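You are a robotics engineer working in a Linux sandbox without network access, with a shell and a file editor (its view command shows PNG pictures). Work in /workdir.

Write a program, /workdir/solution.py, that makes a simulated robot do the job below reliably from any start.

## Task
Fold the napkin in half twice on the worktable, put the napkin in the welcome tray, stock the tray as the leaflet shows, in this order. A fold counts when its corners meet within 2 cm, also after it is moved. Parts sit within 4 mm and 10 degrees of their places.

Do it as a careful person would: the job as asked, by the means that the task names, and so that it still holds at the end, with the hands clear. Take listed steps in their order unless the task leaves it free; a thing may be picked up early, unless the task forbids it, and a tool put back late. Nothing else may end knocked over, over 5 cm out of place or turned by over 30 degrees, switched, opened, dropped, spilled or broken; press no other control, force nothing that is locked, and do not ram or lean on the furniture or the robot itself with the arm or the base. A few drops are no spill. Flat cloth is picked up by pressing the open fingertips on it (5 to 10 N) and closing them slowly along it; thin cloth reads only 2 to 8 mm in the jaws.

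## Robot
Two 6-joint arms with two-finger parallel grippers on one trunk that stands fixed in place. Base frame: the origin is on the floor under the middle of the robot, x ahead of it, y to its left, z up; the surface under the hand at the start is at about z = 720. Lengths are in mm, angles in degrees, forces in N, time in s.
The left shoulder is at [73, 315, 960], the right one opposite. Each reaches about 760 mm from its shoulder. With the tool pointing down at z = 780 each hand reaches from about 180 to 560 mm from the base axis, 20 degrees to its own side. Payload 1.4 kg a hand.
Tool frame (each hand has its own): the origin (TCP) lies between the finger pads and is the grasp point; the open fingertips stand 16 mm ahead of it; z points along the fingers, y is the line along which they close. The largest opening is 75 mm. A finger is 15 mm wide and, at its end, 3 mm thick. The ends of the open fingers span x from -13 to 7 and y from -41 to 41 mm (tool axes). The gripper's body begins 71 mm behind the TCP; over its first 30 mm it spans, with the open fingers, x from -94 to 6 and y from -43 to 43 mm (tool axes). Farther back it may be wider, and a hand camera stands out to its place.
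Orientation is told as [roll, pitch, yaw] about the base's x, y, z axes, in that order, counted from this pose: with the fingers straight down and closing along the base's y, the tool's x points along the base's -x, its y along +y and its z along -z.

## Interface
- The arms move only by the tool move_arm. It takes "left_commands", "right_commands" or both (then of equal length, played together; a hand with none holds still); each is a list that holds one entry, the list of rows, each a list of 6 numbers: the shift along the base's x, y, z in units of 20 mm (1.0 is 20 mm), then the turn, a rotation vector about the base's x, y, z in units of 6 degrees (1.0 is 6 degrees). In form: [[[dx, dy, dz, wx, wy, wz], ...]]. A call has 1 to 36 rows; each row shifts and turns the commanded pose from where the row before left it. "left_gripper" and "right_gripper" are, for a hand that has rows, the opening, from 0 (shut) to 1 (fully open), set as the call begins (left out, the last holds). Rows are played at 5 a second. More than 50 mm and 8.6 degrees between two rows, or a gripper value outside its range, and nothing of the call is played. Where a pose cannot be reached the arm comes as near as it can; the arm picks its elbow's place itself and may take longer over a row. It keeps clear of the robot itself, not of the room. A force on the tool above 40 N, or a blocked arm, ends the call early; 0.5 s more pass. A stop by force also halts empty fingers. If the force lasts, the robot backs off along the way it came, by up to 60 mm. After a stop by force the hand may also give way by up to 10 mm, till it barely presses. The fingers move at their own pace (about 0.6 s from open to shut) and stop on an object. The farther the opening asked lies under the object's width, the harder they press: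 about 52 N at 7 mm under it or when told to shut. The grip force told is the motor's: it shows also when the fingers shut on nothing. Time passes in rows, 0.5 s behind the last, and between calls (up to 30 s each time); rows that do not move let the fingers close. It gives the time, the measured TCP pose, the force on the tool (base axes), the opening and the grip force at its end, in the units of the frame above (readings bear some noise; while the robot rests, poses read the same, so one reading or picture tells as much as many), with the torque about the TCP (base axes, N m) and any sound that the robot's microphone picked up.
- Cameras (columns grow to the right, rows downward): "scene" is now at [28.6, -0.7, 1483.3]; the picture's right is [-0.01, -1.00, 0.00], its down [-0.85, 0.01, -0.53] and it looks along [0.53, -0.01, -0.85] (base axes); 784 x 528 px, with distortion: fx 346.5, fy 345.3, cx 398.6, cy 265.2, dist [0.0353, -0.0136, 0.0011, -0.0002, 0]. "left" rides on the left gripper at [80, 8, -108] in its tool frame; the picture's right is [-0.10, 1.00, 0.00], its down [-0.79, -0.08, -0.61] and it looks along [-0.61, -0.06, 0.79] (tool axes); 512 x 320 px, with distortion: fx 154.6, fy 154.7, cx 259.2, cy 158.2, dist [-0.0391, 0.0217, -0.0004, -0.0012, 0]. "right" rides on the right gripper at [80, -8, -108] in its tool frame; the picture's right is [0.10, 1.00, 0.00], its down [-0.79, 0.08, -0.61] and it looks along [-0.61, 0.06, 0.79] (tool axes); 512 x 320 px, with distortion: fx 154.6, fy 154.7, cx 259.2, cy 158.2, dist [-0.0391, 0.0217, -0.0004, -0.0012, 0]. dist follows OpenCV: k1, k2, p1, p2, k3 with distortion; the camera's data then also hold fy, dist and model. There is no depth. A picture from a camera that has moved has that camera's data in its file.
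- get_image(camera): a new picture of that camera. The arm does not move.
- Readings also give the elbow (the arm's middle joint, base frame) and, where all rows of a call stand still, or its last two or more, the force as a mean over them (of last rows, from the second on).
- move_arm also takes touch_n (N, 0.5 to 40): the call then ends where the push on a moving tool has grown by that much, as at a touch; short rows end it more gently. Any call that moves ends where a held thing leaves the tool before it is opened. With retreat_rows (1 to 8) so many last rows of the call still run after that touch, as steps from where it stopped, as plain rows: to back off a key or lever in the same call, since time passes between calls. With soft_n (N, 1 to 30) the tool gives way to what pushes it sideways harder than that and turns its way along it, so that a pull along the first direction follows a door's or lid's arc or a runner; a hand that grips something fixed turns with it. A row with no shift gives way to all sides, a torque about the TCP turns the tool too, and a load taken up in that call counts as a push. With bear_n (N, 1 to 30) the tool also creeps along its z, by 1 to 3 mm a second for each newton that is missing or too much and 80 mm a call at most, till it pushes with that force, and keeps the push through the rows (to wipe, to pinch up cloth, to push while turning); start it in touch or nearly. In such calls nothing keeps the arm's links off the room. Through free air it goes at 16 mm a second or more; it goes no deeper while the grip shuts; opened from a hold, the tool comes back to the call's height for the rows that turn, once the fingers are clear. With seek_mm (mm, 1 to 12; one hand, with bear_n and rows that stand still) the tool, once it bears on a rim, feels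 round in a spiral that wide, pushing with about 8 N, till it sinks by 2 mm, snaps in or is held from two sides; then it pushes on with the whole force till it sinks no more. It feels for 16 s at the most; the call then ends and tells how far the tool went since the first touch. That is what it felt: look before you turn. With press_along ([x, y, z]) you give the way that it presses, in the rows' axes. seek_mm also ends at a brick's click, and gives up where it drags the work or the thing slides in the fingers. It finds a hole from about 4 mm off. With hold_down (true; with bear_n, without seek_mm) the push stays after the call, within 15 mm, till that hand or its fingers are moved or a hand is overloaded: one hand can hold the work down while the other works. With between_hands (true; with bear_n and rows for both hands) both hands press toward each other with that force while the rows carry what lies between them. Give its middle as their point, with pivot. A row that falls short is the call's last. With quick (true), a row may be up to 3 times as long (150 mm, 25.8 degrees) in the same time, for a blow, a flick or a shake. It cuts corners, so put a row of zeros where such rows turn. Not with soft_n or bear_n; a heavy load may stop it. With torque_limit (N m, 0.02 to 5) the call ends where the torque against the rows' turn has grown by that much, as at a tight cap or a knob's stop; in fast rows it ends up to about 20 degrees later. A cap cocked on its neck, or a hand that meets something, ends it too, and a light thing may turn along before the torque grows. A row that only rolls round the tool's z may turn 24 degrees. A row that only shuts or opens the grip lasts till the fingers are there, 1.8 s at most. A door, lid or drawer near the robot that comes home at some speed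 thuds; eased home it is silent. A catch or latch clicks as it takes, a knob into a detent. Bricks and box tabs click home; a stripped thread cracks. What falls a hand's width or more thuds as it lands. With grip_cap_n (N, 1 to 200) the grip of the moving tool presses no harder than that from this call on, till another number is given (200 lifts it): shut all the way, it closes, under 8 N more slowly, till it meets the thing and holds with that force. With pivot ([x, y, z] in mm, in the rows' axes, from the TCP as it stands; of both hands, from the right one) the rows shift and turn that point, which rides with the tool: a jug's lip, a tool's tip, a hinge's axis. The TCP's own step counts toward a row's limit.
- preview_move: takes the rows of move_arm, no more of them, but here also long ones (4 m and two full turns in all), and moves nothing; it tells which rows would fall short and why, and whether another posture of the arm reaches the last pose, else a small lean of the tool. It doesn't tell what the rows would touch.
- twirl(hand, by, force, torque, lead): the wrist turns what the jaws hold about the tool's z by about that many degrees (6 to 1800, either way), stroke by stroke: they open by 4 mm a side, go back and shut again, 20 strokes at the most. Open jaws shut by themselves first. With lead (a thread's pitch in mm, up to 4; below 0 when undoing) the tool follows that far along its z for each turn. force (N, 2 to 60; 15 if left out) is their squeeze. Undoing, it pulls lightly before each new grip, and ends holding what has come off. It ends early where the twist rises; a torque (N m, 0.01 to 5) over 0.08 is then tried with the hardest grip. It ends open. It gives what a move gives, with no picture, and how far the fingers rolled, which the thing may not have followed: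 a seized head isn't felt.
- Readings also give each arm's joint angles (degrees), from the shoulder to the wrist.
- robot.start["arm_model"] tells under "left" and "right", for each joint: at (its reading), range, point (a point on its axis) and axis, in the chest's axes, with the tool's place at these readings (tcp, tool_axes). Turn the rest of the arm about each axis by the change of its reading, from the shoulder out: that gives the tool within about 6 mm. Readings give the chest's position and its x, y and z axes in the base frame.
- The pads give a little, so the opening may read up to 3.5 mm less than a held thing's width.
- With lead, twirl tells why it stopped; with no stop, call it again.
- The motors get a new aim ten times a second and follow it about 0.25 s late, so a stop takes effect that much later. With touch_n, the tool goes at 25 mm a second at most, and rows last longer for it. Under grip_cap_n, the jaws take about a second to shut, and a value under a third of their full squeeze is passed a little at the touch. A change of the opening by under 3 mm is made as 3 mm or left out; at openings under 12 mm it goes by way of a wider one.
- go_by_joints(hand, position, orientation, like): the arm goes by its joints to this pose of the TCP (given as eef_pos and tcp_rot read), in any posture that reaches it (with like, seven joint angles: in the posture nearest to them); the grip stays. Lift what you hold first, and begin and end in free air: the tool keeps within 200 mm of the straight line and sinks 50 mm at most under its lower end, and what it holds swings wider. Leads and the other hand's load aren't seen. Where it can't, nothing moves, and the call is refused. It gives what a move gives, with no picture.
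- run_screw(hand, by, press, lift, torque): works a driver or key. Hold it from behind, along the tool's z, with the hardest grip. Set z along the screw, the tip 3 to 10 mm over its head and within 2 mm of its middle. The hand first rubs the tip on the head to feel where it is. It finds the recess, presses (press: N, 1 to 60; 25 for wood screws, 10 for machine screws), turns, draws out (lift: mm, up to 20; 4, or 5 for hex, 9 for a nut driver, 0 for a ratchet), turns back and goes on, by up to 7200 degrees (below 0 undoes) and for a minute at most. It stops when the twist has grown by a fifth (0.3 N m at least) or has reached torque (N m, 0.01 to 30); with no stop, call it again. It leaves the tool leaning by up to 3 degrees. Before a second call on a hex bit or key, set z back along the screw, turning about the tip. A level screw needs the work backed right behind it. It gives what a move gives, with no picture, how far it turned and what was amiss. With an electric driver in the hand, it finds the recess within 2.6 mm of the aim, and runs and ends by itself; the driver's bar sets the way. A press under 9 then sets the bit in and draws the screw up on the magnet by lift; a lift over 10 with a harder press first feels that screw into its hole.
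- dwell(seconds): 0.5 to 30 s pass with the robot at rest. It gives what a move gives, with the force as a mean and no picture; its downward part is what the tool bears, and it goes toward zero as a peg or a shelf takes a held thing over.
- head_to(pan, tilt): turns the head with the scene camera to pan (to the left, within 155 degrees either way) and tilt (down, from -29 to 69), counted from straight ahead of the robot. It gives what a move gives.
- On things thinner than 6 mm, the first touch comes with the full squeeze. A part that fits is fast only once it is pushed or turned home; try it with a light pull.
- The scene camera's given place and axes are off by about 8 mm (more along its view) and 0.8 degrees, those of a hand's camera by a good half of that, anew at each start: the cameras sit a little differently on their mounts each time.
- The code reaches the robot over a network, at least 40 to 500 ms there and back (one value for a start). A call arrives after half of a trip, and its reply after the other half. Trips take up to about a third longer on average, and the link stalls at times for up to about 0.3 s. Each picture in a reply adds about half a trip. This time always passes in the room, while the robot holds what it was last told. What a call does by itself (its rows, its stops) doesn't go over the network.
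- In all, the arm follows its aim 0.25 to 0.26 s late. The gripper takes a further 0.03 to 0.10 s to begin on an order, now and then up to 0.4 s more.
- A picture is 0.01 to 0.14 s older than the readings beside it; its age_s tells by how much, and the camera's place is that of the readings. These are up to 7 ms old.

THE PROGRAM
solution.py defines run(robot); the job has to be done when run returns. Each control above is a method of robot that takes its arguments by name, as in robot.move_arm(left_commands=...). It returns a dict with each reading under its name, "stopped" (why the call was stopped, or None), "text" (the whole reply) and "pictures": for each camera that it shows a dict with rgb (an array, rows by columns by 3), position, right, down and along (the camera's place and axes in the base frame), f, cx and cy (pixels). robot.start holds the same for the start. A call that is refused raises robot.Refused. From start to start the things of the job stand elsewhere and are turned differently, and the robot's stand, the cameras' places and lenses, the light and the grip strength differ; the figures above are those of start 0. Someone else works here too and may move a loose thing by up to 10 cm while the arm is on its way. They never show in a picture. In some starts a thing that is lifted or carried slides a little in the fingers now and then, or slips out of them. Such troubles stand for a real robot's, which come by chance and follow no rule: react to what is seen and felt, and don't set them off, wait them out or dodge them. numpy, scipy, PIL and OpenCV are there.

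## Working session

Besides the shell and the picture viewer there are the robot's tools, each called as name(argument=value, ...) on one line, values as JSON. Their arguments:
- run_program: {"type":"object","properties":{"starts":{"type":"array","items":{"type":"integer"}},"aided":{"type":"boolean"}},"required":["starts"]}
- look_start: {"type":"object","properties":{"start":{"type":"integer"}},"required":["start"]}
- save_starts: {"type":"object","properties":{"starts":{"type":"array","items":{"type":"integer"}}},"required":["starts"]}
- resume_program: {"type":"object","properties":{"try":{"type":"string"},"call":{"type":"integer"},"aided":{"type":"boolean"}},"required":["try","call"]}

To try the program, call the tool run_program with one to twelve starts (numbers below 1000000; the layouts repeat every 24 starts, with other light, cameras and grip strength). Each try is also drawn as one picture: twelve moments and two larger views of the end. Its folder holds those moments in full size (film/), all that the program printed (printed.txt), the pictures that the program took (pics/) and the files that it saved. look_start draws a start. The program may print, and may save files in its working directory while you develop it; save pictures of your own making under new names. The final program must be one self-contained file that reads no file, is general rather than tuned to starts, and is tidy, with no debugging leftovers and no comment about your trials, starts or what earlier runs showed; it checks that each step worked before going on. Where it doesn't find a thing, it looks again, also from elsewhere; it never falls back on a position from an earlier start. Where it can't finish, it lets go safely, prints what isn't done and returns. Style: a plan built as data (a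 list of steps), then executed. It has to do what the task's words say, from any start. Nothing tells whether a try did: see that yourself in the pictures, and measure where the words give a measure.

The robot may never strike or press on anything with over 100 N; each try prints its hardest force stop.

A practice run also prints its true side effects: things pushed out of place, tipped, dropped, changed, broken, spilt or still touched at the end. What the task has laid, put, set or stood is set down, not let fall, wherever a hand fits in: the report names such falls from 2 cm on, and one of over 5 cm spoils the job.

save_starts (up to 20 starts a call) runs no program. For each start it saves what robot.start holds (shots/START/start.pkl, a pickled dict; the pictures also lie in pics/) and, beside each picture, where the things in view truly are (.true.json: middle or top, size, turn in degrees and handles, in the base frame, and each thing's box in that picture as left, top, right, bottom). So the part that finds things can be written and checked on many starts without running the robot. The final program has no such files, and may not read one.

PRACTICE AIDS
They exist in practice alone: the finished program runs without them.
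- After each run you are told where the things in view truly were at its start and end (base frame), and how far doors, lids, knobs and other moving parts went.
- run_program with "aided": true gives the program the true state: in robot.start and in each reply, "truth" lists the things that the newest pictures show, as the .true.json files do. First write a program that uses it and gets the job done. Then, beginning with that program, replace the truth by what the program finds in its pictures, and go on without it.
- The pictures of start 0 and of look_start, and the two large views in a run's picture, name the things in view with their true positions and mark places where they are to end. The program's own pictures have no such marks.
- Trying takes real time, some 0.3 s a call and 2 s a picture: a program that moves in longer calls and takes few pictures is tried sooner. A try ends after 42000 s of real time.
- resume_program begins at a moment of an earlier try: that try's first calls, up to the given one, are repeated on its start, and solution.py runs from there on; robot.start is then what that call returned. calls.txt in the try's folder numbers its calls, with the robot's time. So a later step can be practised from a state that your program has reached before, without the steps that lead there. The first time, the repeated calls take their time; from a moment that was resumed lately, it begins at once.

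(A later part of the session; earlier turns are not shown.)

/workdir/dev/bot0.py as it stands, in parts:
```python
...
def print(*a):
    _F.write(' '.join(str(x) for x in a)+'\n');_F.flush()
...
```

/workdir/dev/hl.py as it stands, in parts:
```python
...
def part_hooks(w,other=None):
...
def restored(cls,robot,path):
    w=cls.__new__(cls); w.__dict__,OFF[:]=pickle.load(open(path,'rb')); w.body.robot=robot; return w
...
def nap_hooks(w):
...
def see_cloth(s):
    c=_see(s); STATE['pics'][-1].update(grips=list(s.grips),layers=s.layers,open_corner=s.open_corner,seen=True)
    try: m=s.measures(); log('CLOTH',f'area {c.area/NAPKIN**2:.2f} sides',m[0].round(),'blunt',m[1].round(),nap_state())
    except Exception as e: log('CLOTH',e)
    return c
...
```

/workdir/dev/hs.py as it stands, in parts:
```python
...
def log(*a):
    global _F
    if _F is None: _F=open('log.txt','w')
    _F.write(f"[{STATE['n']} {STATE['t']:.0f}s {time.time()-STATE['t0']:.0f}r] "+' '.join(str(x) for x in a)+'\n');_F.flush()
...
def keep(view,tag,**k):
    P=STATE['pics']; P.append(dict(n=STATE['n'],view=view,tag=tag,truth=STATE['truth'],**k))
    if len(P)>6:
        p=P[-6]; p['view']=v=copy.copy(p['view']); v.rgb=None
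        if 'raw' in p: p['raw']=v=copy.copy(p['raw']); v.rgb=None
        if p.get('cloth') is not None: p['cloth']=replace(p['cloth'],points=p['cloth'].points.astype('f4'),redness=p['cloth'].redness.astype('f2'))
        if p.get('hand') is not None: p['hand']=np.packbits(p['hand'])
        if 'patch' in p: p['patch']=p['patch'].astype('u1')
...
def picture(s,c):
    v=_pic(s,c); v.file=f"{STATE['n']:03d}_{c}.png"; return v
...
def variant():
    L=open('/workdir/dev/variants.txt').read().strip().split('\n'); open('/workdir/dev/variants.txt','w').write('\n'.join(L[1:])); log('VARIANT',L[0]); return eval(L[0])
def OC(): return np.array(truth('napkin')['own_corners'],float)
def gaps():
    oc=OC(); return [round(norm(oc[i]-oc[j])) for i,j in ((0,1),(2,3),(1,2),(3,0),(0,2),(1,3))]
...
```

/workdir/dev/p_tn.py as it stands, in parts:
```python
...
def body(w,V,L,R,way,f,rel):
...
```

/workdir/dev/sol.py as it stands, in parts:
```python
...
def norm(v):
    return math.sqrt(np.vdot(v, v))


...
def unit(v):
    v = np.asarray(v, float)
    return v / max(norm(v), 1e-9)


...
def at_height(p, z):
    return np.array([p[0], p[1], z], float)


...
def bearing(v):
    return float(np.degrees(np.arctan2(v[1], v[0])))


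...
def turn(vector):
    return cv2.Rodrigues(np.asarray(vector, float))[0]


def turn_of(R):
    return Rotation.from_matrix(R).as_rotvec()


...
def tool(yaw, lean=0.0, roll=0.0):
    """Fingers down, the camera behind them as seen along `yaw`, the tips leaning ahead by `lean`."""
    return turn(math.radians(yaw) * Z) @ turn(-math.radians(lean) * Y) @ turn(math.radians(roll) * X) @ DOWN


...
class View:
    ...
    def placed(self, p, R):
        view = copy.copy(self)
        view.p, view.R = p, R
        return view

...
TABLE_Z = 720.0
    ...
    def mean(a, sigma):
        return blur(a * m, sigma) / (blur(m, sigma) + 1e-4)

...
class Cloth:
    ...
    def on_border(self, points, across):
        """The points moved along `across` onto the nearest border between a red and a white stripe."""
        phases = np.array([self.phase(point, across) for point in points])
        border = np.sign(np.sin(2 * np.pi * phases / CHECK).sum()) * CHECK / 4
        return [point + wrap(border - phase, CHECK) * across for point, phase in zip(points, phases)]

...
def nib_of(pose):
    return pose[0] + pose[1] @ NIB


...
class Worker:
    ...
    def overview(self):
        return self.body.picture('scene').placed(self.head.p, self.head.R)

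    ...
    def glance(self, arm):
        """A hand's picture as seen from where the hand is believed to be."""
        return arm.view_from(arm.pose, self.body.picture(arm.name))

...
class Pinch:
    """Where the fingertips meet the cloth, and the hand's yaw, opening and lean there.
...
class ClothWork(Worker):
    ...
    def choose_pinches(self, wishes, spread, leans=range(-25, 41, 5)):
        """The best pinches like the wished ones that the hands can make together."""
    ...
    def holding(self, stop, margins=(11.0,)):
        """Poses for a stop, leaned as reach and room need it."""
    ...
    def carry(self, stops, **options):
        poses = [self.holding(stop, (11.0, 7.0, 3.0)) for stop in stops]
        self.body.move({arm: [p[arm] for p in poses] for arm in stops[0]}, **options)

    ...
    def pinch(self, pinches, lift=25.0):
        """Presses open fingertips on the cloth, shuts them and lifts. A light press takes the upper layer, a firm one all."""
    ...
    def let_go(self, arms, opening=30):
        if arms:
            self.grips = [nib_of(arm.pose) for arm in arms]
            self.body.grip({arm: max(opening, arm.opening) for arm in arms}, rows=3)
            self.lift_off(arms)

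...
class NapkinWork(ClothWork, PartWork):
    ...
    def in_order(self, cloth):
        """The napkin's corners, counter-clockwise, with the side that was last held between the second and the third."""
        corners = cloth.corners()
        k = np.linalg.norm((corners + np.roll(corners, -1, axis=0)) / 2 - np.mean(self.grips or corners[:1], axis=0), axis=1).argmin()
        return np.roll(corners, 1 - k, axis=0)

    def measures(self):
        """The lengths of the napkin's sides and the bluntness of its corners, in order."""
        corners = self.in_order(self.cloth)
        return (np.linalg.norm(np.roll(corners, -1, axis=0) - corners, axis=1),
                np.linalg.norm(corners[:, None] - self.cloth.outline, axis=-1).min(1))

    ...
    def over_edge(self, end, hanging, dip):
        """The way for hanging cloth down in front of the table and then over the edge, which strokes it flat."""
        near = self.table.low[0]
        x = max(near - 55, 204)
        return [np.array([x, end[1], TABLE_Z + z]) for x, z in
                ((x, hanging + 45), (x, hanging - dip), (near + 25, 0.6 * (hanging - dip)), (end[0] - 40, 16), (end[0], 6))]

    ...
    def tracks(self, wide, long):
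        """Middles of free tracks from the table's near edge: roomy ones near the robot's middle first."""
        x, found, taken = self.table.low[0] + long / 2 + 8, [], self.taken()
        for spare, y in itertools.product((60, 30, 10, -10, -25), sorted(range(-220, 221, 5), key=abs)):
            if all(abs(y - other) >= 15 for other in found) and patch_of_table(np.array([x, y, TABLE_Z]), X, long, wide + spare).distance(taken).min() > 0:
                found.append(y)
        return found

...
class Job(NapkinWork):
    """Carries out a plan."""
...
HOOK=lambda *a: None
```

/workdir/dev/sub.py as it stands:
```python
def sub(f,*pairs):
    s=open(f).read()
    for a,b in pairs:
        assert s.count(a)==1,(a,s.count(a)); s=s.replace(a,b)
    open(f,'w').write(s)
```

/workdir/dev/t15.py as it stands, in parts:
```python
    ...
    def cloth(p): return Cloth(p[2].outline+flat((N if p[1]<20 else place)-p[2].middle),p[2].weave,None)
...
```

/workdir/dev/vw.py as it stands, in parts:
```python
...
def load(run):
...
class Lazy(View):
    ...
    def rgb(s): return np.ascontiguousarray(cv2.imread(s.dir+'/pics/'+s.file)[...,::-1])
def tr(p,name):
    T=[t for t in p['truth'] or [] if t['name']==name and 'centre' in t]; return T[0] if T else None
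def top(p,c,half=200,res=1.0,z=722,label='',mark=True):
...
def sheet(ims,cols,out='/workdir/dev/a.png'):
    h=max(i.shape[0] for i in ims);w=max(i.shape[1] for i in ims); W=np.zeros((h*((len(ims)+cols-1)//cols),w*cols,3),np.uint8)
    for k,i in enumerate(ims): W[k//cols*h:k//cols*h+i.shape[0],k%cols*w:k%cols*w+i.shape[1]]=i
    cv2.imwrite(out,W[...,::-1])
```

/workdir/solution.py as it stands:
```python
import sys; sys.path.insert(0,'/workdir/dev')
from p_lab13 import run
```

View /workdir/dev/a.png

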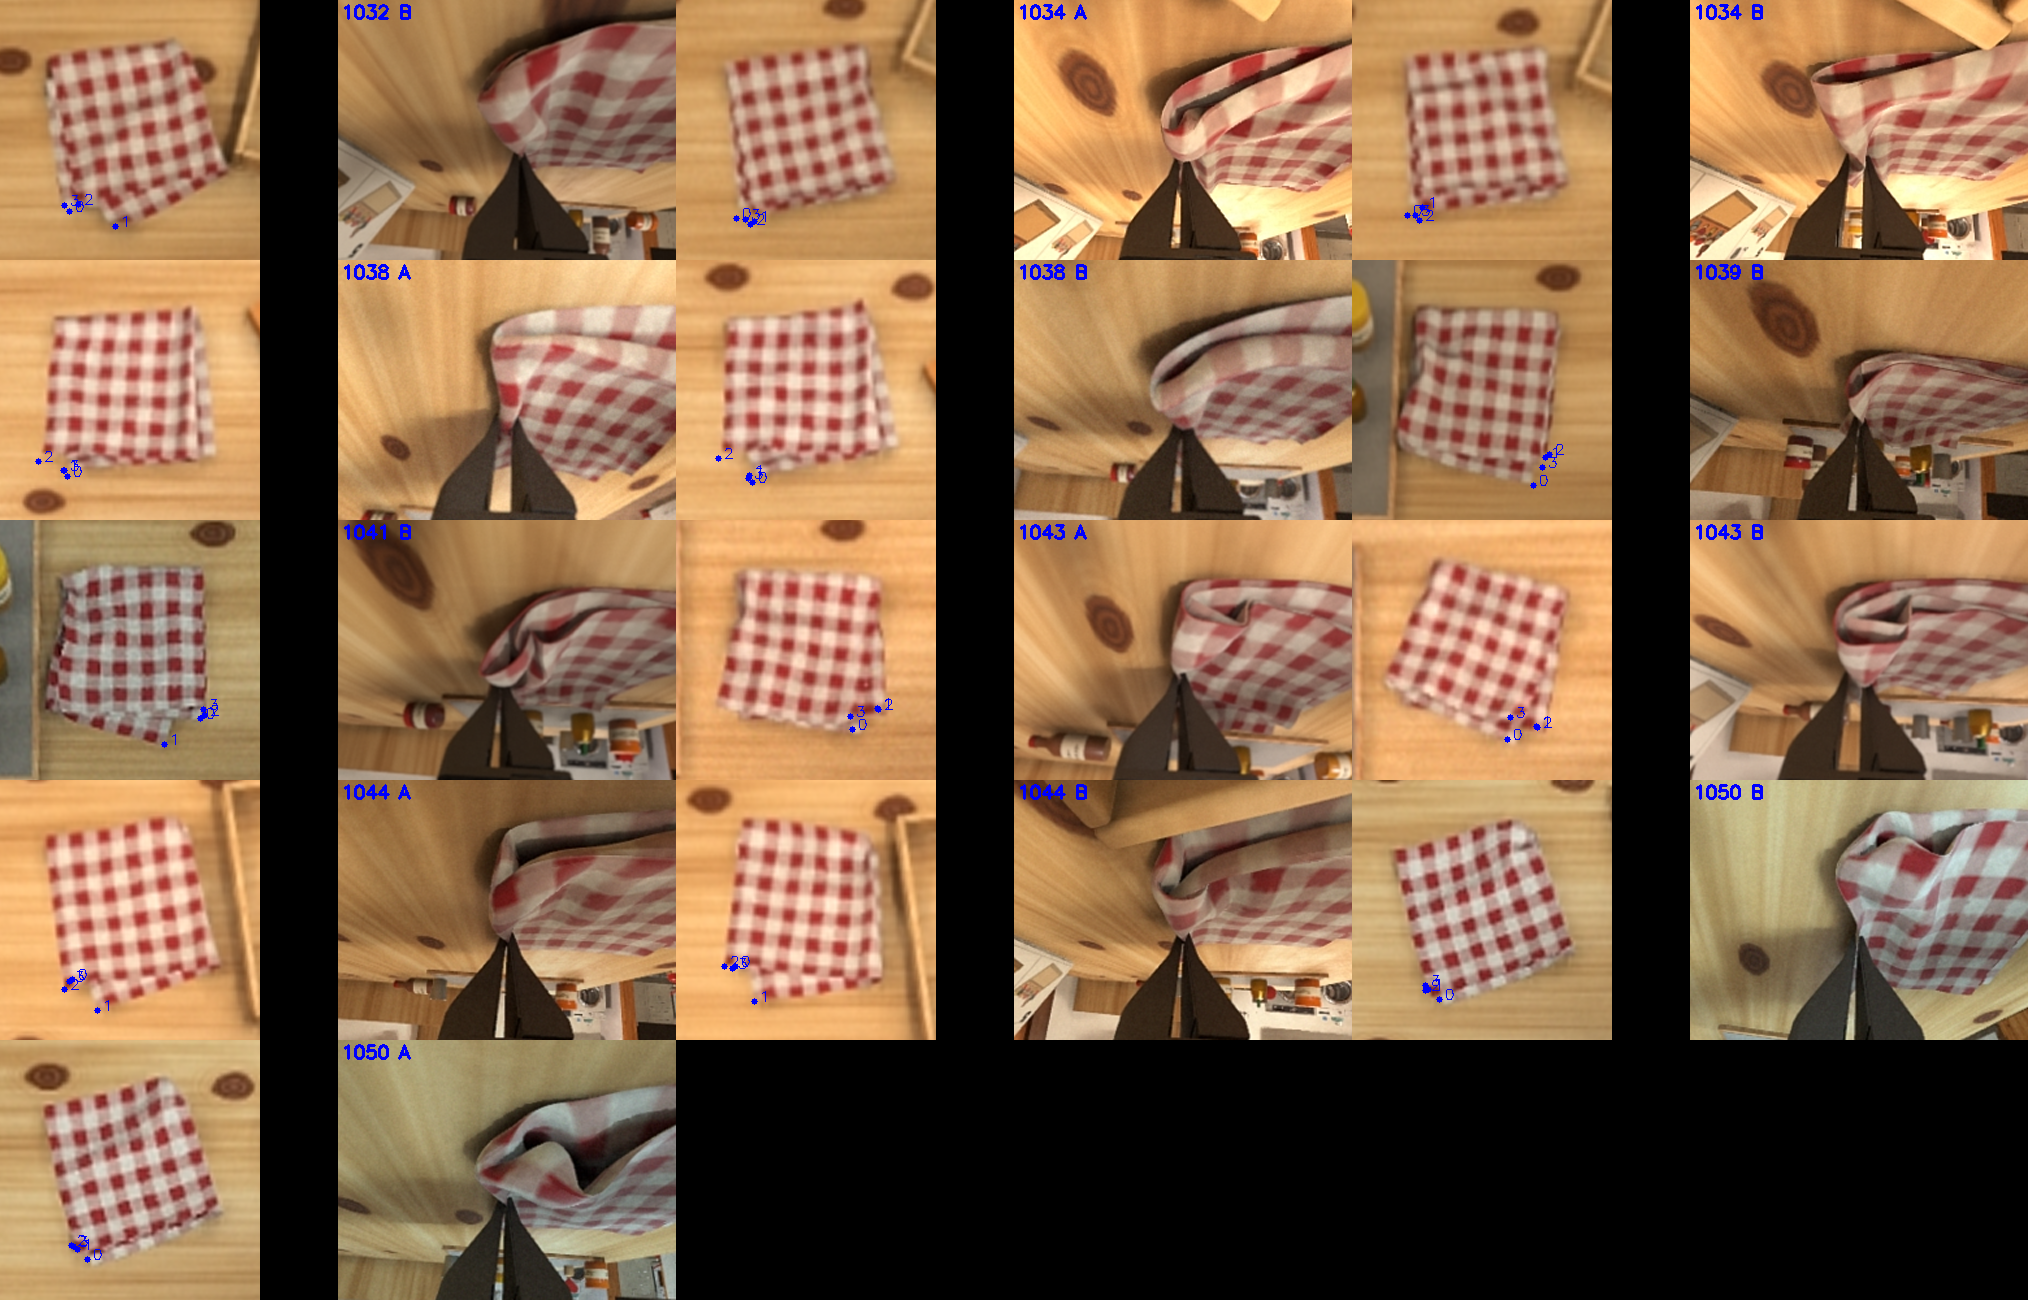

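```bash
cd /workdir/dev; cat > t182.py <<'E'
from vw import *
import os
for r in sorted(os.listdir('../runs')):
    if r[:3] not in sys.argv[1:]: continue
    P=load(r); oc=lambda q:np.array(tr(q,'napkin')['own_corners'],float); ids=None
    for i,p in enumerate(P):
        w=p.get('what')
        if w=='fold_once':
            pre=[q for q in P[:i] if q.get('seen')][-1]; c0=oc(pre); outer=c0[:,0]<c0[:,0].mean()
        if w=='fold_again':
            pre=[q for q in P[:i] if q.get('seen')][-1]; c0=oc(pre); up=c0[:,0]<c0[:,0].mean()
            try: ids=[np.flatnonzero((outer==o)&(up==u))[0] for o,u in((1,1),(0,1),(0,0),(1,0))]
            except IndexError: ids=None
            c=oc(p); g=max(norm(a-b) for a in c for b in c)
            if g>31 and not p['ok']: ids=None
        if w in('fold_again','pat','put_in_tray') and ids and p.get('cloth') is not None and tr(p,'napkin'):
            c=oc(p)[ids]; g=max(norm(a-b) for a in c for b in c)
            W=Job.__new__(Job); W.grips=p['grips']; W.cloth=p['cloth']; a,b,cc,d=W.in_order(p['cloth']); out=unit(a-b+d-cc); side=np.cross(Z,out); side*=np.sign(side@(c.mean(0)-p['cloth'].middle))
            m=W.measures(); s=m[0] if p['open_corner']==3 else m[0][[2,1,0,3]]
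            print(f"{r[9:]:>4}@{p['n']:<4} {w[:3]} {int(p['ok'])} {g:3.0f} out",((c-c[3])@out)[:3].round().astype(int),'side',((c-c[3])@side)[:3].round().astype(int),'z',(c[:,2]-c[:,2].min()).round().astype(int),'closed,spine,hem,open',s.round().astype(int),'blunt',round(m[1][p['open_corner']]))
E
python t182.py 095 114 119
```

```text
 960@208  fol 0  27 out [ 8 24  2] side [  2 -14   3] z [4 0 4 2] closed,spine,hem,open [153 142 164 150] blunt 14
 969@224  fol 1   9 out [3 7 6] side [-6  1 -4] z [7 5 0 0] closed,spine,hem,open [155 140 151 152] blunt 5
 969@236  pat 1   9 out [3 7 6] side [-5  1 -4] z [7 5 0 0] closed,spine,hem,open [155 139 152 152] blunt 5
 969@252  put 1  10 out [-2  7  5] side [-6 -1 -5] z [7 6 0 0] closed,spine,hem,open [157 145 155 150] blunt 8
 972@233  fol 0  26 out [ 7 23  3] side [ -3 -13  -8] z [2 0 1 0] closed,spine,hem,open [153 143 166 149] blunt 12
 972@419  fol 1  11 out [ 4  8 11] side [ 1 -5 -3] z [7 6 0 1] closed,spine,hem,open [145 142 155 149] blunt 6
 974@307  fol 1  24 out [18 13  7] side [  5 -16  -2] z [13 12  5  0] closed,spine,hem,open [163 145 151 145] blunt 3
 974@321  pat 1  30 out [20 14  8] side [  6 -22  -2] z [1 9 4 0] closed,spine,hem,open [160 143 156 148] blunt 3
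 974@336  put 0  46 out [-11  14   4] side [ 22 -17  -4] z [14 14  3  0] closed,spine,hem,open [188 142 160 155] blunt 11
 976@217  fol 1   9 out [0 7 5] side [-1 -3 -5] z [4 6 3 0] closed,spine,hem,open [157 139 154 146] blunt 5
 976@231  pat 1  10 out [0 8 5] side [ 0 -3 -5] z [4 5 3 0] closed,spine,hem,open [156 138 155 146] blunt 6
 976@247  put 0  29 out [-5 18 16] side [  2 -12  -9] z [13  1  3  0] closed,spine,hem,open [139 157 154 151] blunt 5
 980@224  fol 1  10 out [4 9 1] side [ 0 -2 -1] z [4 3 0 0] closed,spine,hem,open [150 141 154 143] blunt 2
 980@238  pat 1  10 out [5 9 1] side [ 0 -1 -1] z [4 3 0 0] closed,spine,hem,open [151 141 154 143] blunt 3
 980@253  put 1  10 out [-1  9  4] side [-3 -3 -3] z [5 3 0 0] closed,spine,hem,open [140 142 165 152] blunt 9
1009@461  fol 0  26 out [ 8 19 -3] side [-12 -16  -2] z [11  2  2  0] closed,spine,hem,open [150 136 166 156] blunt 14
1009@935  fol 0  24 out [ 4 17  4] side [ -5 -17 -11] z [8 0 1 0] closed,spine,hem,open [152 144 163 150] blunt 16
1009@1183 fol 0  25 out [ 4 22 18] side [ -8  -9 -12] z [5 8 2 0] closed,spine,hem,open [145 145 160 151] blunt 16
1009@1482 fol 1  16 out [ 4  1 14] side [ 4  3 -8] z [8 4 4 0] closed,spine,hem,open [148 144 159 146] blunt 9
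1009@1491 pat 1  16 out [ 4  1 14] side [ 4  3 -8] z [7 4 4 0] closed,spine,hem,open [147 144 160 146] blunt 9
1011@555  fol 0  28 out [ 2 -1 16] side [  9  11 -11] z [8 3 0 0] closed,spine,hem,open [150 143 160 154] blunt 17
1012@201  fol 0  28 out [13 26  2] side [ -1 -10  -7] z [1 3 0 0] closed,spine,hem,open [160 145 168 146] blunt 11
1012@654  fol 1  12 out [9 5 7] side [ 3  0 -2] z [6 1 0 0] closed,spine,hem,open [149 143 153 146] blunt 5
1012@664  pat 1  11 out [9 5 7] side [ 3  0 -2] z [5 1 0 0] closed,spine,hem,open [149 143 153 146] blunt 4
1012@685  put 1  14 out [-3  7  5] side [ 1 -3 -2] z [10  1  0  0] closed,spine,hem,open [145 140 156 148] blunt 5
1013@234  fol 1   9 out [-1  3  0] side [ 0 -4 -5] z [9 2 2 0] closed,spine,hem,open [151 142 153 150] blunt 6
1013@246  pat 1   9 out [0 4 1] side [ 0 -4 -5] z [9 3 2 0] closed,spine,hem,open [151 143 154 150] blunt 6
1013@266  put 1  11 out [-7  2  0] side [-1 -4 -4] z [9 4 3 0] closed,spine,hem,open [148 150 154 149] blunt 7
1014@220  fol 0  24 out [ 2  5 19] side [  1   3 -15] z [1 0 0 0] closed,spine,hem,open [148 138 160 151] blunt 12
1014@916  fol 0  30 out [13 27  5] side [ -1 -13  -9] z [7 3 3 0] closed,spine,hem,open [156 146 170 146] blunt 13
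1016@204  fol 0  23 out [ 7 20  6] side [ -4 -10  -5] z [5 6 0 0] closed,spine,hem,open [157 143 166 149] blunt 10
1016@457  fol 1  25 out [-12  -2  -3] side [22  1 19] z [1 1 5 0] closed,spine,hem,open [152 137 150 148] blunt 8
1016@467  pat 1  26 out [-12  -1  -1] side [24  3 21] z [0 1 4 0] closed,spine,hem,open [152 137 150 150] blunt 7
1016@486  put 0  45 out [-29  -5   9] side [34  4 16] z [0 2 5 0] closed,spine,hem,open [146 152 178 160] blunt 17
1016@737  fol 0  26 out [-3 -1 16] side [ 1  1 -3] z [18  1  0  0] closed,spine,hem,open [146 140 160 149] blunt 11
1016@1240 fol 0  21 out [ 1 -2 14] side [ 8  3 -9] z [0 0 2 0] closed,spine,hem,open [148 140 163 154] blunt 16
1016@1428 fol 0  28 out [ 9 20  1] side [-21 -20  -4] z [16  0  5  0] closed,spine,hem,open [147 146 160 159] blunt 20
1021@167  fol 1  17 out [5 5 2] side [10  5 -5] z [8 2 0 0] closed,spine,hem,open [150 143 147 147] blunt 3
1021@177  pat 1  18 out [5 5 2] side [11  5 -5] z [7 2 0 0] closed,spine,hem,open [151 143 147 147] blunt 2
1021@196  put 1  53 out [-26  -6   1] side [41 12 -4] z [0 3 0 0] closed,spine,hem,open [150 166 151 142] blunt 16
1023@277  fol 1  13 out [4 4 1] side [-3 -4  2] z [12  8  2  0] closed,spine,hem,open [150 146 149 151] blunt 3
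1023@287  pat 1  11 out [4 4 2] side [-2 -4  2] z [10  7  1  0] closed,spine,hem,open [152 146 150 152] blunt 2
1023@868  fol 1  31 out [  8  10 -12] side [ -5  -2 -24] z [2 0 7 3] closed,spine,hem,open [157 144 148 149] blunt 3
1023@878  pat 1  33 out [ 10  11 -11] side [ -2   0 -24] z [1 0 2 1] closed,spine,hem,open [156 147 151 147] blunt 2
1023@897  put 1  34 out [  2  16 -13] side [ -6  -5 -23] z [2 0 3 1] closed,spine,hem,open [152 140 163 151] blunt 5
1025@298  fol 0  29 out [ 5 19  2] side [ -7 -22  -9] z [2 4 2 0] closed,spine,hem,open [151 145 160 148] blunt 14
1025@1543 fol 1  35 out [-26  -1  -2] side [  1   5 -24] z [3 3 0 2] closed,spine,hem,open [151 144 151 151] blunt 8
1025@1555 pat 1  36 out [-29  -1  -3] side [  1   5 -24] z [2 3 0 1] closed,spine,hem,open [151 145 151 151] blunt 8
1025@1572 put 1  34 out [-26  -1  -2] side [ -1   5 -24] z [3 4 0 2] closed,spine,hem,open [152 148 159 155] blunt 10
1027@889  fol 1  17 out [ 8  6 11] side [  0   6 -11] z [1 0 0 0] closed,spine,hem,open [151 147 151 149] blunt 6
1027@901  pat 1  17 out [ 8  5 10] side [  0   6 -11] z [0 0 0 0] closed,spine,hem,open [152 147 151 149] blunt 4
1027@918  put 1  17 out [5 1 8] side [ -3   6 -10] z [1 0 0 0] closed,spine,hem,open [158 151 153 151] blunt 5
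1029@1132 fol 0  31 out [-4 21  2] side [  3 -16   6] z [3 0 0 0] closed,spine,hem,open [151 146 167 148] blunt 19
1029@1306 fol 0  17 out [ 1 14  1] side [ 1 -6 -3] z [2 5 2 0] closed,spine,hem,open [153 144 164 146] blunt 9
1034@192  fol 1  14 out [8 8 4] side [-8 -3 -8] z [8 6 4 0] closed,spine,hem,open [150 145 150 153] blunt 7
1039@210  fol 0  30 out [12 29  4] side [ 0 -8 -4] z [1 0 0 0] closed,spine,hem,open [157 142 176 145] blunt 9
1043@325  fol 1  15 out [ 6 13 -2] side [-5 -3  0] z [13  0  1  0] closed,spine,hem,open [154 142 159 147] blunt 4
1050@162  fol 0  20 out [ 7  6 17] side [ 1 -2 -9] z [5 3 0 0] closed,spine,hem,open [146 141 164 152] blunt 13
```

```bash
cd /workdir/dev; cat f2.py; cat rl.sh; cat variants.txt; sed -n 1,140p src/k_hands.py
```

```text
from hl import *
def order(w):
    C=OC(); s=np.sign(C[:,1].mean()-truth('napkin')['centre'][1]); return s
def fold2(w,o,shift=0,cshift=0,press=20,opening=72,inset=16,roll=0,fx=0,squeeze=60,copen=44,cpress=10,seq=0,steps=(),slow=0,relieve=None,then=None,flip=0,twist=4,dry=False,tall=0,part=26,again=0):
    a,b,c,d=w.in_order(w.cloth); s=np.sign((a+d-b-c)[1]); hem=w.left if s>0 else w.right
    if flip:
        po=w.pinch_options
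        w.pinch_options=lambda arm,wish,spread,leans: po(arm,replace(wish,yaw=wish.yaw-twist*arm.side),spread,(flip,)) if wish.opening>60 else po(arm,wish,spread,leans)
    def across_strip(closed,free):
        across=unit(free-closed)
        return [Pinch(closed+14*across,bearing(across),copen,press=cpress,exact=True,squeeze=squeeze),Pinch(free-inset*across,bearing(across),opening,press=press,exact=True,squeeze=squeeze)]
    w.across_strip=across_strip
    if dry:
        P=w.abreast(across_strip((b+c)/2,(a+d)/2),range(20,46,5)); print(P); L=next(filter(None,w.folds(P,HALF,210)),None); print(L and (L.slope,L.rolls))
        for st in L.rise+L.descent(L.widest-10): print([(np.degrees(turn_of(p[1]@st[k][1].T)).round(),np.degrees(k.joints(p,margin=0)[5]).round()) for k,p in w.holding(st).items()])
        return
    keep(w.overview(),'scene'); C0=OC()
    ob=w.off_border
    w.off_border=lambda arm,p: ob(arm,p)-(shift if arm is hem else cshift)*np.sign(heading(p.yaw+90)[0])
    mv0=w.body.move
    def mv(ways,**k):
        for i in range(3):
            try: return mv0(ways,**k)
            except Trouble as t:
                if 'left the tool' not in str(t) or hem.opening<12: raise
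    def move(ways,**k):
        if k.get('push') and hem in ways and w.layers==2:
            k['push']=dict(k['push']); k['push'][hem]=k['push'][hem]+fx*X
            p=ways[hem][-1]; ways=dict(ways); ways[hem]=[by_nib(nib_of(p),turn(np.radians(-roll)*Y)@p[1])]
        return mv(ways,**k)
    w.body.move=move
    other=nap_hooks(w); gr=w.body.grip
    def note(tag):
        w.body.picture(hem.name if 0 else 'scene'); C=OC(); log('RES',tag,(C-C0)[o,0].astype(int),(s*(C-C0)[o,1]).astype(int),hem.opening,w.other(hem).opening,'hand',(nib_of(hem.pose)-STATE['p0']).round())
    def grip(op,**k):
        if len(op)==2 and max(op.values())==0 and w.layers==2:
            if tall:
                cl=w.other(hem); P=STATE['poses']; snap=lambda t:(note(t),w.glance(hem))
                gr({cl:0,hem:part},rows=9,grip_cap_n=60); snap('part')
                if again:
                    out=s*Y
                    mv({hem:[shifted(P[hem],8*Z),shifted(P[hem],12*Z+32*out)]},pace=10); gr({hem:again},rows=3)
                    mv({hem:[shifted(P[hem],30*Z+32*out),shifted(P[hem],28*Z),shifted(P[hem],12*Z)]},pace=10); snap('free')
                    mv({hem:[shifted(P[hem],-2*Z)]},pace=8,rest=3,pressing=True,push={hem:-press*(Z+0.6*flat(P[hem][1][:,2]))}); snap('again')
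                    mv({cl:[shifted(P[cl],10*Z)]},pace=8)
                    gr({hem:0},rows=10,grip_cap_n=60)
                    P[cl]=shifted(P[cl],tall*Z)
                else:
                    mv({hem:[shifted(P[hem],6*Z)],cl:[shifted(P[cl],5*Z)]},pace=6,rest=1)
                    P[cl]=shifted(P[cl],tall*Z); mv({cl:[P[cl]]},pace=6,rest=2); snap('tall')
                ca=w.carry; st=[0]
                def carry(stops,**k):
                    dirs=[Z,unit(X+Z),X+0.2*Z,X] if len(stops)==4 and st[0] else [Z]*4; st[0]+=1
                    ca([{a:(p+(a is cl)*(tall-4)*d,R) for a,(p,R) in q.items()} for q,d in zip(stops,dirs)],**k)
                w.carry=carry; k['rows']=6
            if seq: a=w.other(hem) if seq>0 else hem; gr({a:0},rows=int(2+a.opening/8),grip_cap_n=60); note('first'); keep(w.glance(hem),'hstage',stage='first')
            for st in steps: gr({a:op[a] if seq and a is not hem else a.opening-st for a in op},rows=1,grip_cap_n=60)
            if steps: note('steps')
            if relieve:
                gr({**op,hem:relieve[0]},rows=14 if slow else 7,grip_cap_n=slow or 60); note('part'); keep(w.glance(hem),'hstage',stage='part')
                mv({hem:[shifted(STATE['poses'][hem],relieve[1]*Z)]},pace=4,rest=2); note('eased'); keep(w.glance(hem),'hstage',stage='eased')
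            elif slow: gr(op,rows=12,grip_cap_n=slow); note('slow')
        return gr(op,**k)
    w.body.grip=grip
    class Done(BaseException): pass
    def hook(tag,*a):
        other(tag,*a)
        if tag in('pressed','shut','lifted','hang') and w.layers==2:
            keep(w.body.picture('scene').placed(w.head.p,w.head.R),'stage',stage=tag); C=OC()
            if tag=='pressed': STATE['p0']=nib_of(hem.pose); STATE['poses']=a[0]
            if tag=='hang': log('RES hang',(C[o,2]-nib_of(hem.pose)[2]).astype(int),hem.opening)
            else: log('RES',tag,(C-C0)[o,0].astype(int),(s*(C-C0)[o,1]).astype(int),hem.opening,w.other(hem).opening,'hand',(nib_of(hem.pose)-STATE['p0']).round(),'roll',round(np.degrees(hem.pose[1][2,1])*s,1))
            if tag in('shut','lifted'): keep(w.glance(hem),'hstage',stage=tag)
    part_hooks(w,hook)
    Job.fold_again(w); w.body.picture('scene'); C=OC()
    log('RES end',max(gaps()),(C[o,0]-C[:,0].mean()).astype(int),(s*(C[o,1]-C[:,1].mean())).astype(int),(C[o,2]-720).astype(int))
    if then: w.see_cloth(); globals()[then](w)
STATES={960:(171,[0,3,2,1]),962:(182,[2,1,0,3]),967:(197,[0,3,2,1]),976:(187,[3,0,1,2]),974:(271,[0,3,2,1]),980:(184,[3,0,1,2]),972:(178,[1,0,3,2]),969:(189,[3,0,1,2])}
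@guarded
def run(robot):
    st,k=variant(); n,o=STATES[st]
    w=restored(Job,robot,f'/workdir/runs/095_start{st}/fold2_{n}.pkl')
    fold2(w,o,**k)
#!/bin/bash
for d in $(ls -d /workdir/runs/*_start* | sort | tail -$1); do echo "== $(basename $d)"; grep -E "VARIANT|RES|MISS press|Trace|Error|stopped" $d/log.txt | sed -E 's/^\[[0-9]+ [0-9]+s ([0-9]+)r\]/\1/; s/ +/ /g; s/amp [0-9.]+ //' | cut -c1-150; done
960,dict(flip=-26,inset=18,press=21,tall=32,again=72,part=22)# ---------------------------------------------------------------- moving about

# The point of the shut fingers that touches the table.
NIB = np.array([5.0, 0.0, 13.0])
TRAVEL_Z = 880.0
ARM_GAP = 24.0
HEAD_POSES = [(0, 58), (0, 53), (-8, 60), (8, 60)]


def nib_of(pose):
    return pose[0] + pose[1] @ NIB


def by_nib(point, R):
    return point - R @ NIB, R


class Worker:
    """The robot at its table: pictures, and ways through the room."""

    def __init__(self, robot):
        self.body = Body(robot)
        self.left, self.right = self.arms = self.body.arms
        self.head = self.table = self.tray = self.board = self.leaflet = self.cloth = None
        self.wanted, self.loose, self.seated, self.kept_free = [], [], {}, []

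    @property
    def parts(self):
        return self.loose + [Part(kind, Tray.seat(self.tray.rack, pocket)) for pocket, kind in self.seated.items()]

    def things(self, but=None):
        return [solid for thing in [self.tray, self.board, self.leaflet] + self.parts if thing is not but for solid in thing.solids()]

    def solids(self, but=None):
        return furniture(self.table) + self.things(but) if self.tray else []

    def floor(self, points):
        return np.maximum(self.board.floor(points), self.tray.floor(points))

    def covered(self, eye):
        """The cells of the map that the large things hide from a point."""
        return grow(hidden(eye, self.table, [self.tray.hull] + self.board.solids() + self.leaflet.solids()), 3)

    def other(self, arm):
        return self.right if arm is self.left else self.left

    def room(self, arm, q, opening):
        """How far an arm is from the things around it, and all of it but the fingers from the table."""
        middles, radii = arm.shape(q, opening)
        return min(clearance((middles, radii), self.solids()), (middles[:, 2] - radii)[2 * len(FINGER):].min() - TABLE_Z)

    def leaned(self, arm, point, R, margin=7.0, least=-30, room=-1e3, opening=30.0):
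        """The pose with the nib at a point, leaned outward from `R` as little as reach and room allow."""
        axis = np.cross(unit(flat(point) - arm.chain.base), Z)
        for lean in sorted(range(least, 90, 5), key=abs):
            pose = by_nib(point, turn(np.radians(lean) * axis) @ R)
            q = arm.joints(pose, margin=margin)
            if q is not None and (room < 0 or self.room(arm, q, opening) > room):
                return pose
        raise Trouble(f'the {arm.name} hand cannot reach {point.round()}')

    @staticmethod
    def gap(poses, opening):
        """How far hands at these poses are from each other."""
        shapes = [arm.shape(arm.joints(pose, margin=1), opening) for arm, pose in poses.items()]
        return gap_between(*shapes) if len(shapes) > 1 else np.inf

    def raised(self, arm, pose, by):
        for margin, room in ((5.0, 10.0), (3.0, -1e3)):
            with contextlib.suppress(Trouble):
                return self.leaned(arm, nib_of(pose) + by * Z, pose[1], margin, room=room)
        q = arm.joints(pose, -5)
        return arm.to_true(arm.chain.pose(arm.chain.nearest(arm.to_read(shifted(pose, by * Z)), arm.q if q is None else q)))

    def tracks_apart(self, tracks):
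        """Whether the arms keep clear of each other when they follow these tracks together."""
        shapes = []
        for arm in self.arms:
            track = tracks.get(arm, np.array([arm.q, arm.q]))
            marks = arm.effort(track, 40)
            shapes.append([arm.shape(q, arm.opening) for q in resampled(track, marks, np.linspace(0, marks[-1], 16))])
        gaps = [gap_between(*two) for two in zip(*shapes)]
        return min(gaps) > min(ARM_GAP + 12, gaps[0], gaps[-1]) - 4

    def way_over(self, arm, goal, aside):
        """A joint track to a pose, over everything that stands on the table, that comes in from `aside` mm to the arm's side."""
        ends = [arm.pose, goal] + [self.leaned(arm, nib_of(goal) + aside * arm.side * Y, goal[1], 3.0)] * (aside > 0)
        for extra in (0, 40, 80, 130, 180):
            start, end, *beside = [self.raised(arm, pose, max(TRAVEL_Z + extra - nib_of(pose)[2], 0)) for pose in ends]
            over = arm.along_joints(*[arm.joints(pose, margin=1) for pose in (start, *beside, end)])
            if min(clearance(arm.shape(q, FULL_OPENING), self.solids()) for q in over[min(2, len(over) - 1)::2]) > 12:
                break
        down = [arm.joints(blend(end, goal, t), margin=1) for t in (0.5, 1)]
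        return arm.along_joints(*over[1:], *[q for q in down if q is not None])

    def part_hands(self):
        """Moves the hands apart, one at a time, where they block each other."""
        for arm, attempt in itertools.product(self.arms, range(3)):
            other, moves = self.other(arm), []
            for way in map(unit, itertools.product((-1, 0, 1), (0, arm.side), (0, 1))):
                pose = shifted(arm.pose, 35 * way)
                q = arm.joints(pose)
                if q is not None and way.any() and clearance(arm.shape(q, arm.opening), self.solids()) > 3:
                    moves.append((gap_between(arm.shape(q, arm.opening), other.shape(other.q, other.opening)), q))
            for _, q in sorted(moves, key=lambda move: -move[0])[:5]:
                if not self.body.play({arm: arm.along_joints(q)}, pace=15):
                    break

    def travel(self, goals, grips=None):
        try:
            self.go_over(goals, grips)
        except Trouble:
            self.part_hands()
            self.go_over(goals, grips)

    def go_over(self, goals, grips):
        """Takes hands to poses by their joints."""
        low = [arm for arm in goals if nib_of(arm.pose)[2] < TRAVEL_Z - 15]
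        if low:
            self.body.move({arm: [self.raised(arm, arm.pose, TRAVEL_Z - nib_of(arm.pose)[2])] for arm in low}, rest=0)
        for aside in (0, 80, 160):
            tracks = {arm: self.way_over(arm, goal, aside) for arm, goal in goals.items()}
            if self.tracks_apart(tracks):
                return self.body.follow(tracks, pace=40, grips=grips)
            for a, b in itertools.permutations(goals, 2):
                if self.tracks_apart({a: tracks[a]}) and self.tracks_apart({a: tracks[a][[-1, -1]], b: tracks[b]}):
                    for arm in (a, b):
                        self.body.follow({arm: tracks[arm]}, pace=40, grips=grips)
                    return None
        self.body.move({arm: [self.leaned(arm, nib_of(arm.pose) + 120 * arm.side * Y, arm.pose[1], 3.0)] for arm in goals})
        self.body.follow({arm: self.way_over(arm, goal, 160) for arm, goal in goals.items()}, pace=40, grips=grips)

    @staticmethod
    def parking(*arms):
        """The goals that take hands out of the head's view of the table."""
        goals = {arm: (np.array([150, arm.side * 555, 1000.0]), tool(arm.side * 70, 10)) for arm in arms}
        return {arm: goal for arm, goal in goals.items() if norm(goal[0] - arm.pose[0]) > 40}

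    def park(self):
        if self.parking(*self.arms):
```

```bash
cd /workdir/dev; grep -n "def variant" -A8 hs.py; cat > k1.py <<'E'
from hl import *
def kite(w,o,inset=14,opening=44,press=10,lean=35,tilt=45,lat=90,dip=90,roll=20,dry=False,then=None):
    a,b,c,d=w.in_order(w.cloth); closed,free=w.cloth.on_border([(b+c)/2,(a+d)/2],unit(c-b+d-a)); across=unit(free-closed)
    s=np.sign(across[1]); arm=w.right if s>0 else w.left
    P=w.choose_pinches({arm:Pinch(closed+inset*across,bearing(across),opening,press=press,exact=True)},0,(lean,)); p=P[arm]
    y=min(w.tracks(206,260),key=lambda y:abs(y-p.point[1]-s*lat)); near=w.table.low[0]
    way=w.over_edge(np.array([near+265,y,TABLE_Z]),195,dip); top=at_height((p.point+lat*across+way[0])/2,way[0][2])
    rise=[{arm:(p.point+(top-p.point)*[t,u,h],tool(p.yaw+t*(90*s-p.yaw),p.lean-k*tilt))} for t,u,h,k in((0,.15,.3,.4),(.2,.5,.55,.8),(.5,.85,.8,1),(1,1,1,1))]
    down=[{arm:(q,turn(np.radians(r)*Y)@rise[-1][arm][1])} for q,r in zip(way,(0,0,0,roll,roll))]
    if dry:
        print(p,y,way)
        for st in rise+down: print([np.degrees(turn_of(q[1]@st[k][1].T)).round() for k,q in w.holding(st).items()])
        return
    keep(w.overview(),'scene'); part_hooks(w,nap_hooks(w)); sol.HOOK('plan',P)
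    def snap(tag):
        keep(w.body.picture('scene').placed(w.head.p,w.head.R),'stage',stage=tag); C=OC(); keep(w.glance(arm),'hstage',stage=tag)
        log('RES',tag,max(gaps()),(C[o]-nib_of(arm.pose)).T.astype(int).tolist(),arm.opening)
    w.pinch(P); w.carry(rise[:2],pace=28); snap('half'); w.carry(rise[2:]+down[:1],pace=25,rest=3); snap('hang')
    w.carry(down[1:3],pace=18,loaded=True); snap('edge'); w.carry(down[3:],pace=18,loaded=True); snap('down'); w.let_go([arm]); w.see_cloth(); C=OC()
    log('RES end',max(gaps()),(C[o]-C.mean(0)).T.astype(int).tolist())
STATES={960:('095_start960/fold2_171',[0,3,2,1])}
@guarded
def run(robot):
    st,k=variant(); n,o=STATES[st]
    kite(restored(Job,robot,f'/workdir/runs/{n}.pkl'),o,**k)
if __name__=='__main__':
    kite(restored(Job,None,'/workdir/runs/095_start960/fold2_171.pkl'),0,dry=True)
E
python k1.py; echo "960,dict()" > variants.txt; printf "import sys; sys.path.insert(0,'/workdir/dev')\nfrom k1 import run\n" > ../solution.py
```

```text
116:def variant():
117-    L=open('/workdir/dev/variants.txt').read().strip().split('\n'); open('/workdir/dev/variants.txt','w').write('\n'.join(L[1:])); log('VARIANT',L[0]); return eval(L[0])
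118-def OC(): return np.array(truth('napkin')['own_corners'],float)
119-def gaps():
120-    oc=OC(); return [round(norm(oc[i]-oc[j])) for i,j in ((0,1),(2,3),(1,2),(3,0),(0,2),(1,3))]
121-def hooks(w):
122-    def hook(tag,pinches=None):
123-        if tag=='plan':
124-            STATE['pics'][-1]['poses']=[p.pose for p in pinches.values()]; log('PLAN',[(p.point.round(),round(p.yaw),p.lean) for p in pinches.values()]); return
Pinch(point=array([436.5, -22.5, 720. ]), yaw=95.60694953520522, opening=44, lean=35, cost=1.9674064930367277, press=10, squeeze=60.0, exact=True, ridge=0.0, lead=0.0, anchor=None, slide=None) 60 [array([204.,  60., 960.]), array([204.,  60., 825.]), array([280.6,  60. , 783. ]), array([480.6,  60. , 736. ]), array([520.6,  60. , 726. ])]
[array([0., 0., 0.])]
[array([ 3., -4.,  0.])]
[array([ 15., -13.,  -0.])]
[array([ 16., -12.,  -0.])]
[array([19., -7.,  0.])]
Traceback (most recent call last):
  File "/workdir/dev/k1.py", line 27, in <module>
    kite(restored(Job,None,'/workdir/runs/095_start960/fold2_171.pkl'),0,dry=True)
    ~~~~^^^^^^^^^^^^^^^^^^^^^^^^^^^^^^^^^^^^^^^^^^^^^^^^^^^^^^^^^^^^^^^^^^^^^^^^^^
  File "/workdir/dev/k1.py", line 12, in kite
    for st in rise+down: print([np.degrees(turn_of(q[1]@st[k][1].T)).round() for k,q in w.holding(st).items()])
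                                                                                        ~~~~~~~~~^^^^
  File "/workdir/dev/sol.py", line 2529, in holding
    raise Trouble('the hands cannot hold the napkin there')
sol.Trouble: the hands cannot hold the napkin there
```

```bash
cd /workdir/dev; sed -i 's/lean=35,tilt=45,lat=90/lean=40,tilt=35,lat=40/; s/near+265/near+245/' k1.py; python k1.py
```

```text
Traceback (most recent call last):
  File "/workdir/dev/k1.py", line 27, in <module>
    kite(restored(Job,None,'/workdir/runs/095_start960/fold2_171.pkl'),0,dry=True)
    ~~~~^^^^^^^^^^^^^^^^^^^^^^^^^^^^^^^^^^^^^^^^^^^^^^^^^^^^^^^^^^^^^^^^^^^^^^^^^^
  File "/workdir/dev/k1.py", line 5, in kite
    P=w.choose_pinches({arm:Pinch(closed+inset*across,bearing(across),opening,press=press,exact=True)},0,(lean,)); p=P[arm]
                                                                                                                     ~^^^^^
TypeError: 'NoneType' object is not subscriptable
```

```bash
cd /workdir/dev; sed -i 's/lean=40,tilt=35/lean=35,tilt=35/' k1.py; python k1.py
```

```text
Pinch(point=array([436.5, -22.5, 720. ]), yaw=95.60694953520522, opening=44, lean=35, cost=1.9674064930367277, press=10, squeeze=60.0, exact=True, ridge=0.0, lead=0.0, anchor=None, slide=None) 15 [array([204.,  15., 960.]), array([204.,  15., 825.]), array([280.6,  15. , 783. ]), array([460.6,  15. , 736. ]), array([500.6,  15. , 726. ])]
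[array([0., 0., 0.])]
[array([0., 0., 0.])]
[array([ 3., -4.,  0.])]
[array([ 8., -6.,  0.])]
[array([ 5., -2.,  0.])]Traceback (most recent call last):
  File "/workdir/dev/k1.py", line 27, in <module>
    kite(restored(Job,None,'/workdir/runs/095_start960/fold2_171.pkl'),0,dry=True)
    ~~~~^^^^^^^^^^^^^^^^^^^^^^^^^^^^^^^^^^^^^^^^^^^^^^^^^^^^^^^^^^^^^^^^^^^^^^^^^^
  File "/workdir/dev/k1.py", line 12, in kite
    for st in rise+down: print([np.degrees(turn_of(q[1]@st[k][1].T)).round() for k,q in w.holding(st).items()])
                                                                                        ~~~~~~~~~^^^^
  File "/workdir/dev/sol.py", line 2529, in holding
    raise Trouble('the hands cannot hold the napkin there')
sol.Trouble: the hands cannot hold the napkin there
```

```bash
cd /workdir/dev; python - <<'E'
from sub import sub
s=open('k1.py').read()
a=s.index("    y=min(w.tracks"); b=s.index("    if dry:")
s=s[:a]+'''    near=w.table.low[0]
    for dp,y,rolls in itertools.product((dip,60,-15),sorted(w.tracks(206,260),key=lambda y:abs(y-p.point[1]-s*lat))[:5],((0,0,0),(15,20,15),(30,35,30))):
        way=w.over_edge(np.array([near+245,y,TABLE_Z]),195,dp); top=at_height((p.point+lat*across+way[0])/2,way[0][2])
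        rise=[{arm:(p.point+(top-p.point)*[t,u,h],tool(p.yaw+t*(90*s-p.yaw),p.lean-k*tilt))} for t,u,h,k in((0,.15,.3,.4),(.2,.5,.55,.8),(.5,.85,.8,1),(1,1,1,1))]
        down=[{arm:(q,turn(np.radians(r)*Y)@rise[-1][arm][1])} for q,r in zip(way,(*rolls,roll,roll))]
        try: [w.holding(st) for st in down+rise]; log('RES plan',dp,y,rolls); break
        except Trouble: pass
'''+s[b:].replace("print(p,y,way)","print(dp,y,rolls)")
open('k1.py','w').write(s)
E
python k1.py
```

```text
90 15 (15, 20, 15)
[array([0., 0., 0.])]
[array([0., 0., 0.])]
[array([ 3., -4.,  0.])]
[array([ 8., -6.,  0.])]
[array([ 9., -4.,  0.])]
[array([0., 0., 0.])]
[array([0., 0., 0.])]
[array([ 15., -20.,  -0.])]
[array([ 17., -24.,  -0.])]
```

resume_program(try="095_start960", call=171, aided=true)

```text
start 960: the program ran to its end; ended at 428 s after 28 calls; force stops 0; side effects: none; picture: runs/120_start960/film.png
truly, at the start (base frame, mm): napkin middle [457.0, 40.0, 742.0], its own corners [[462.0, 38.0, 720.0], [503.0, -40.0, 725.0], [401.0, 6.0, 721.0], [464.0, 132.0, 721.0]], 20% lying open; worktable top [660.0, -5.0, 720.0], turned -90.0 degrees; welcome tray top [536.0, -276.0, 726.0], turned 166.0 degrees; welcome tray middle [521.0, -337.0, 734.0], turned 166.0 degrees; schnapps flask middle [333.0, 363.0, 790.0], turned -149.0 degrees; cranberry jam jar middle [661.0, 262.0, 740.0], turned -86.0 degrees; apricot jam jar middle [267.0, 301.0, 740.0], turned 87.0 degrees; little honey jar middle [602.0, 360.0, 753.0], turned -122.0 degrees; pewter cup middle [539.0, 404.0, 751.0], turned 52.0 degrees; pewter cup middle [424.0, 365.0, 751.0], turned -92.0 degrees; souvenir cow bell middle [422.0, 285.0, 757.0], turned -92.0 degrees; wooden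 heart middle [410.0, 481.0, 730.0], turned 179.0 degrees; pantry board middle [463.0, 324.0, 724.0], turned -92.0 degrees
truly, at the end (base frame, mm): napkin middle [424.0, 34.0, 723.0], its own corners [[327.0, 58.0, 727.0], [330.0, 56.0, 722.0], [327.0, 50.0, 724.0], [327.0, 48.0, 724.0]], 27% lying open; worktable top [660.0, -5.0, 720.0], turned -90.0 degrees; welcome tray top [536.0, -276.0, 726.0], turned 166.0 degrees; welcome tray middle [521.0, -337.0, 734.0], turned 166.0 degrees; schnapps flask middle [333.0, 363.0, 790.0], turned -149.0 degrees; cranberry jam jar middle [661.0, 262.0, 740.0], turned -86.0 degrees; apricot jam jar middle [267.0, 301.0, 740.0], turned 87.0 degrees; little honey jar middle [602.0, 360.0, 753.0], turned -122.0 degrees; pewter cup middle [539.0, 404.0, 751.0], turned 52.0 degrees; pewter cup middle [424.0, 365.0, 751.0], turned -92.0 degrees; souvenir cow bell middle [422.0, 285.0, 757.0], turned -92.0 degrees; wooden heart middle [410.0, 481.0, 730.0], turned 179.0 degrees
```

```bash
cd /workdir/dev; ./rl.sh 1; cat > t183.py <<'E'
from vw import *
ims=[]
for r in sys.argv[1:]:
    P=load(r+'*')
    for p in P:
        if p['tag']=='stage': ims.append(cv2.resize(p['view'].rgb[200:460,300:520],None,fx=1.4,fy=1.4,interpolation=cv2.INTER_CUBIC))
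        if p['tag']=='hstage' and p['stage'] in('hang',): ims.append(p['view'].rgb[:,80:440])
    p=[p for p in P if p.get('seen')][-1]; ims.append(top(p,p['cloth'].middle,125,.7))
sheet(ims,6)
E
python t183.py 120
```

```text
== 120_start960
0 VARIANT 960,dict()
0 RES plan 90 15 (15, 20, 15)
17 MISS press right op 44 1.0 believed 0.9 along -2.7 z 0.6 roll 0.6
58 RES half 137 [[-59, -58, 79, 78], [56, 53, 49, 48], [-130, -132, -132, -131]] 2.3
84 RES hang 15 [[-3, 2, 0, 10], [39, 33, 29, 38], [-188, -189, -187, -184]] 2.3
115 RES edge 15 [[-45, -40, -41, -30], [28, 21, 17, 28], [-179, -180, -178, -177]] 2.3
153 RES down 10 [[-171, -172, -171, -169], [40, 31, 33, 39], [-2, -5, -6, -7]] 2.3
180 RES end 10 [[0, 0, 0, 2], [5, -5, -3, 3], [2, 0, 0, -2]]
Traceback (most recent call last):
  File "/workdir/dev/t183.py", line 4, in <module>
    P=load(r+'*')
  File "/workdir/dev/vw.py", line 11, in load
    f=M[int(p['view'].file.split('_')[0])]; assert f.split('_')[1]==p['view'].file.split('_')[1]; p['view'].file=f
      ~^^^^^^^^^^^^^^^^^^^^^^^^^^^^^^^^^^^
KeyError: 1
```

```bash
cd /workdir/dev; head -3 ../runs/120_start960/calls.txt | cut -c1-100; tail -3 ../runs/120_start960/calls.txt | cut -c1-100; ls ../runs/120_start960/pics | head -20 | tr '\n' ' '
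```

```text
1 4.8 s move_arm
2 6.0 s head_to
3 6.2 s get_image
197 420.2 s move_arm
198 427.7 s move_arm
199 427.9 s get_image
206_scene.json 206_scene.png 207_scene.json 207_scene.png 210_right.json 210_right.png 213_right.json 213_right.png 215_right.json 215_right.png 220_scene.json 220_scene.png 221_right.json 221_right.png 223_scene.json 223_scene.png 224_right.json 224_right.png 226_scene.json 226_scene.png 
```

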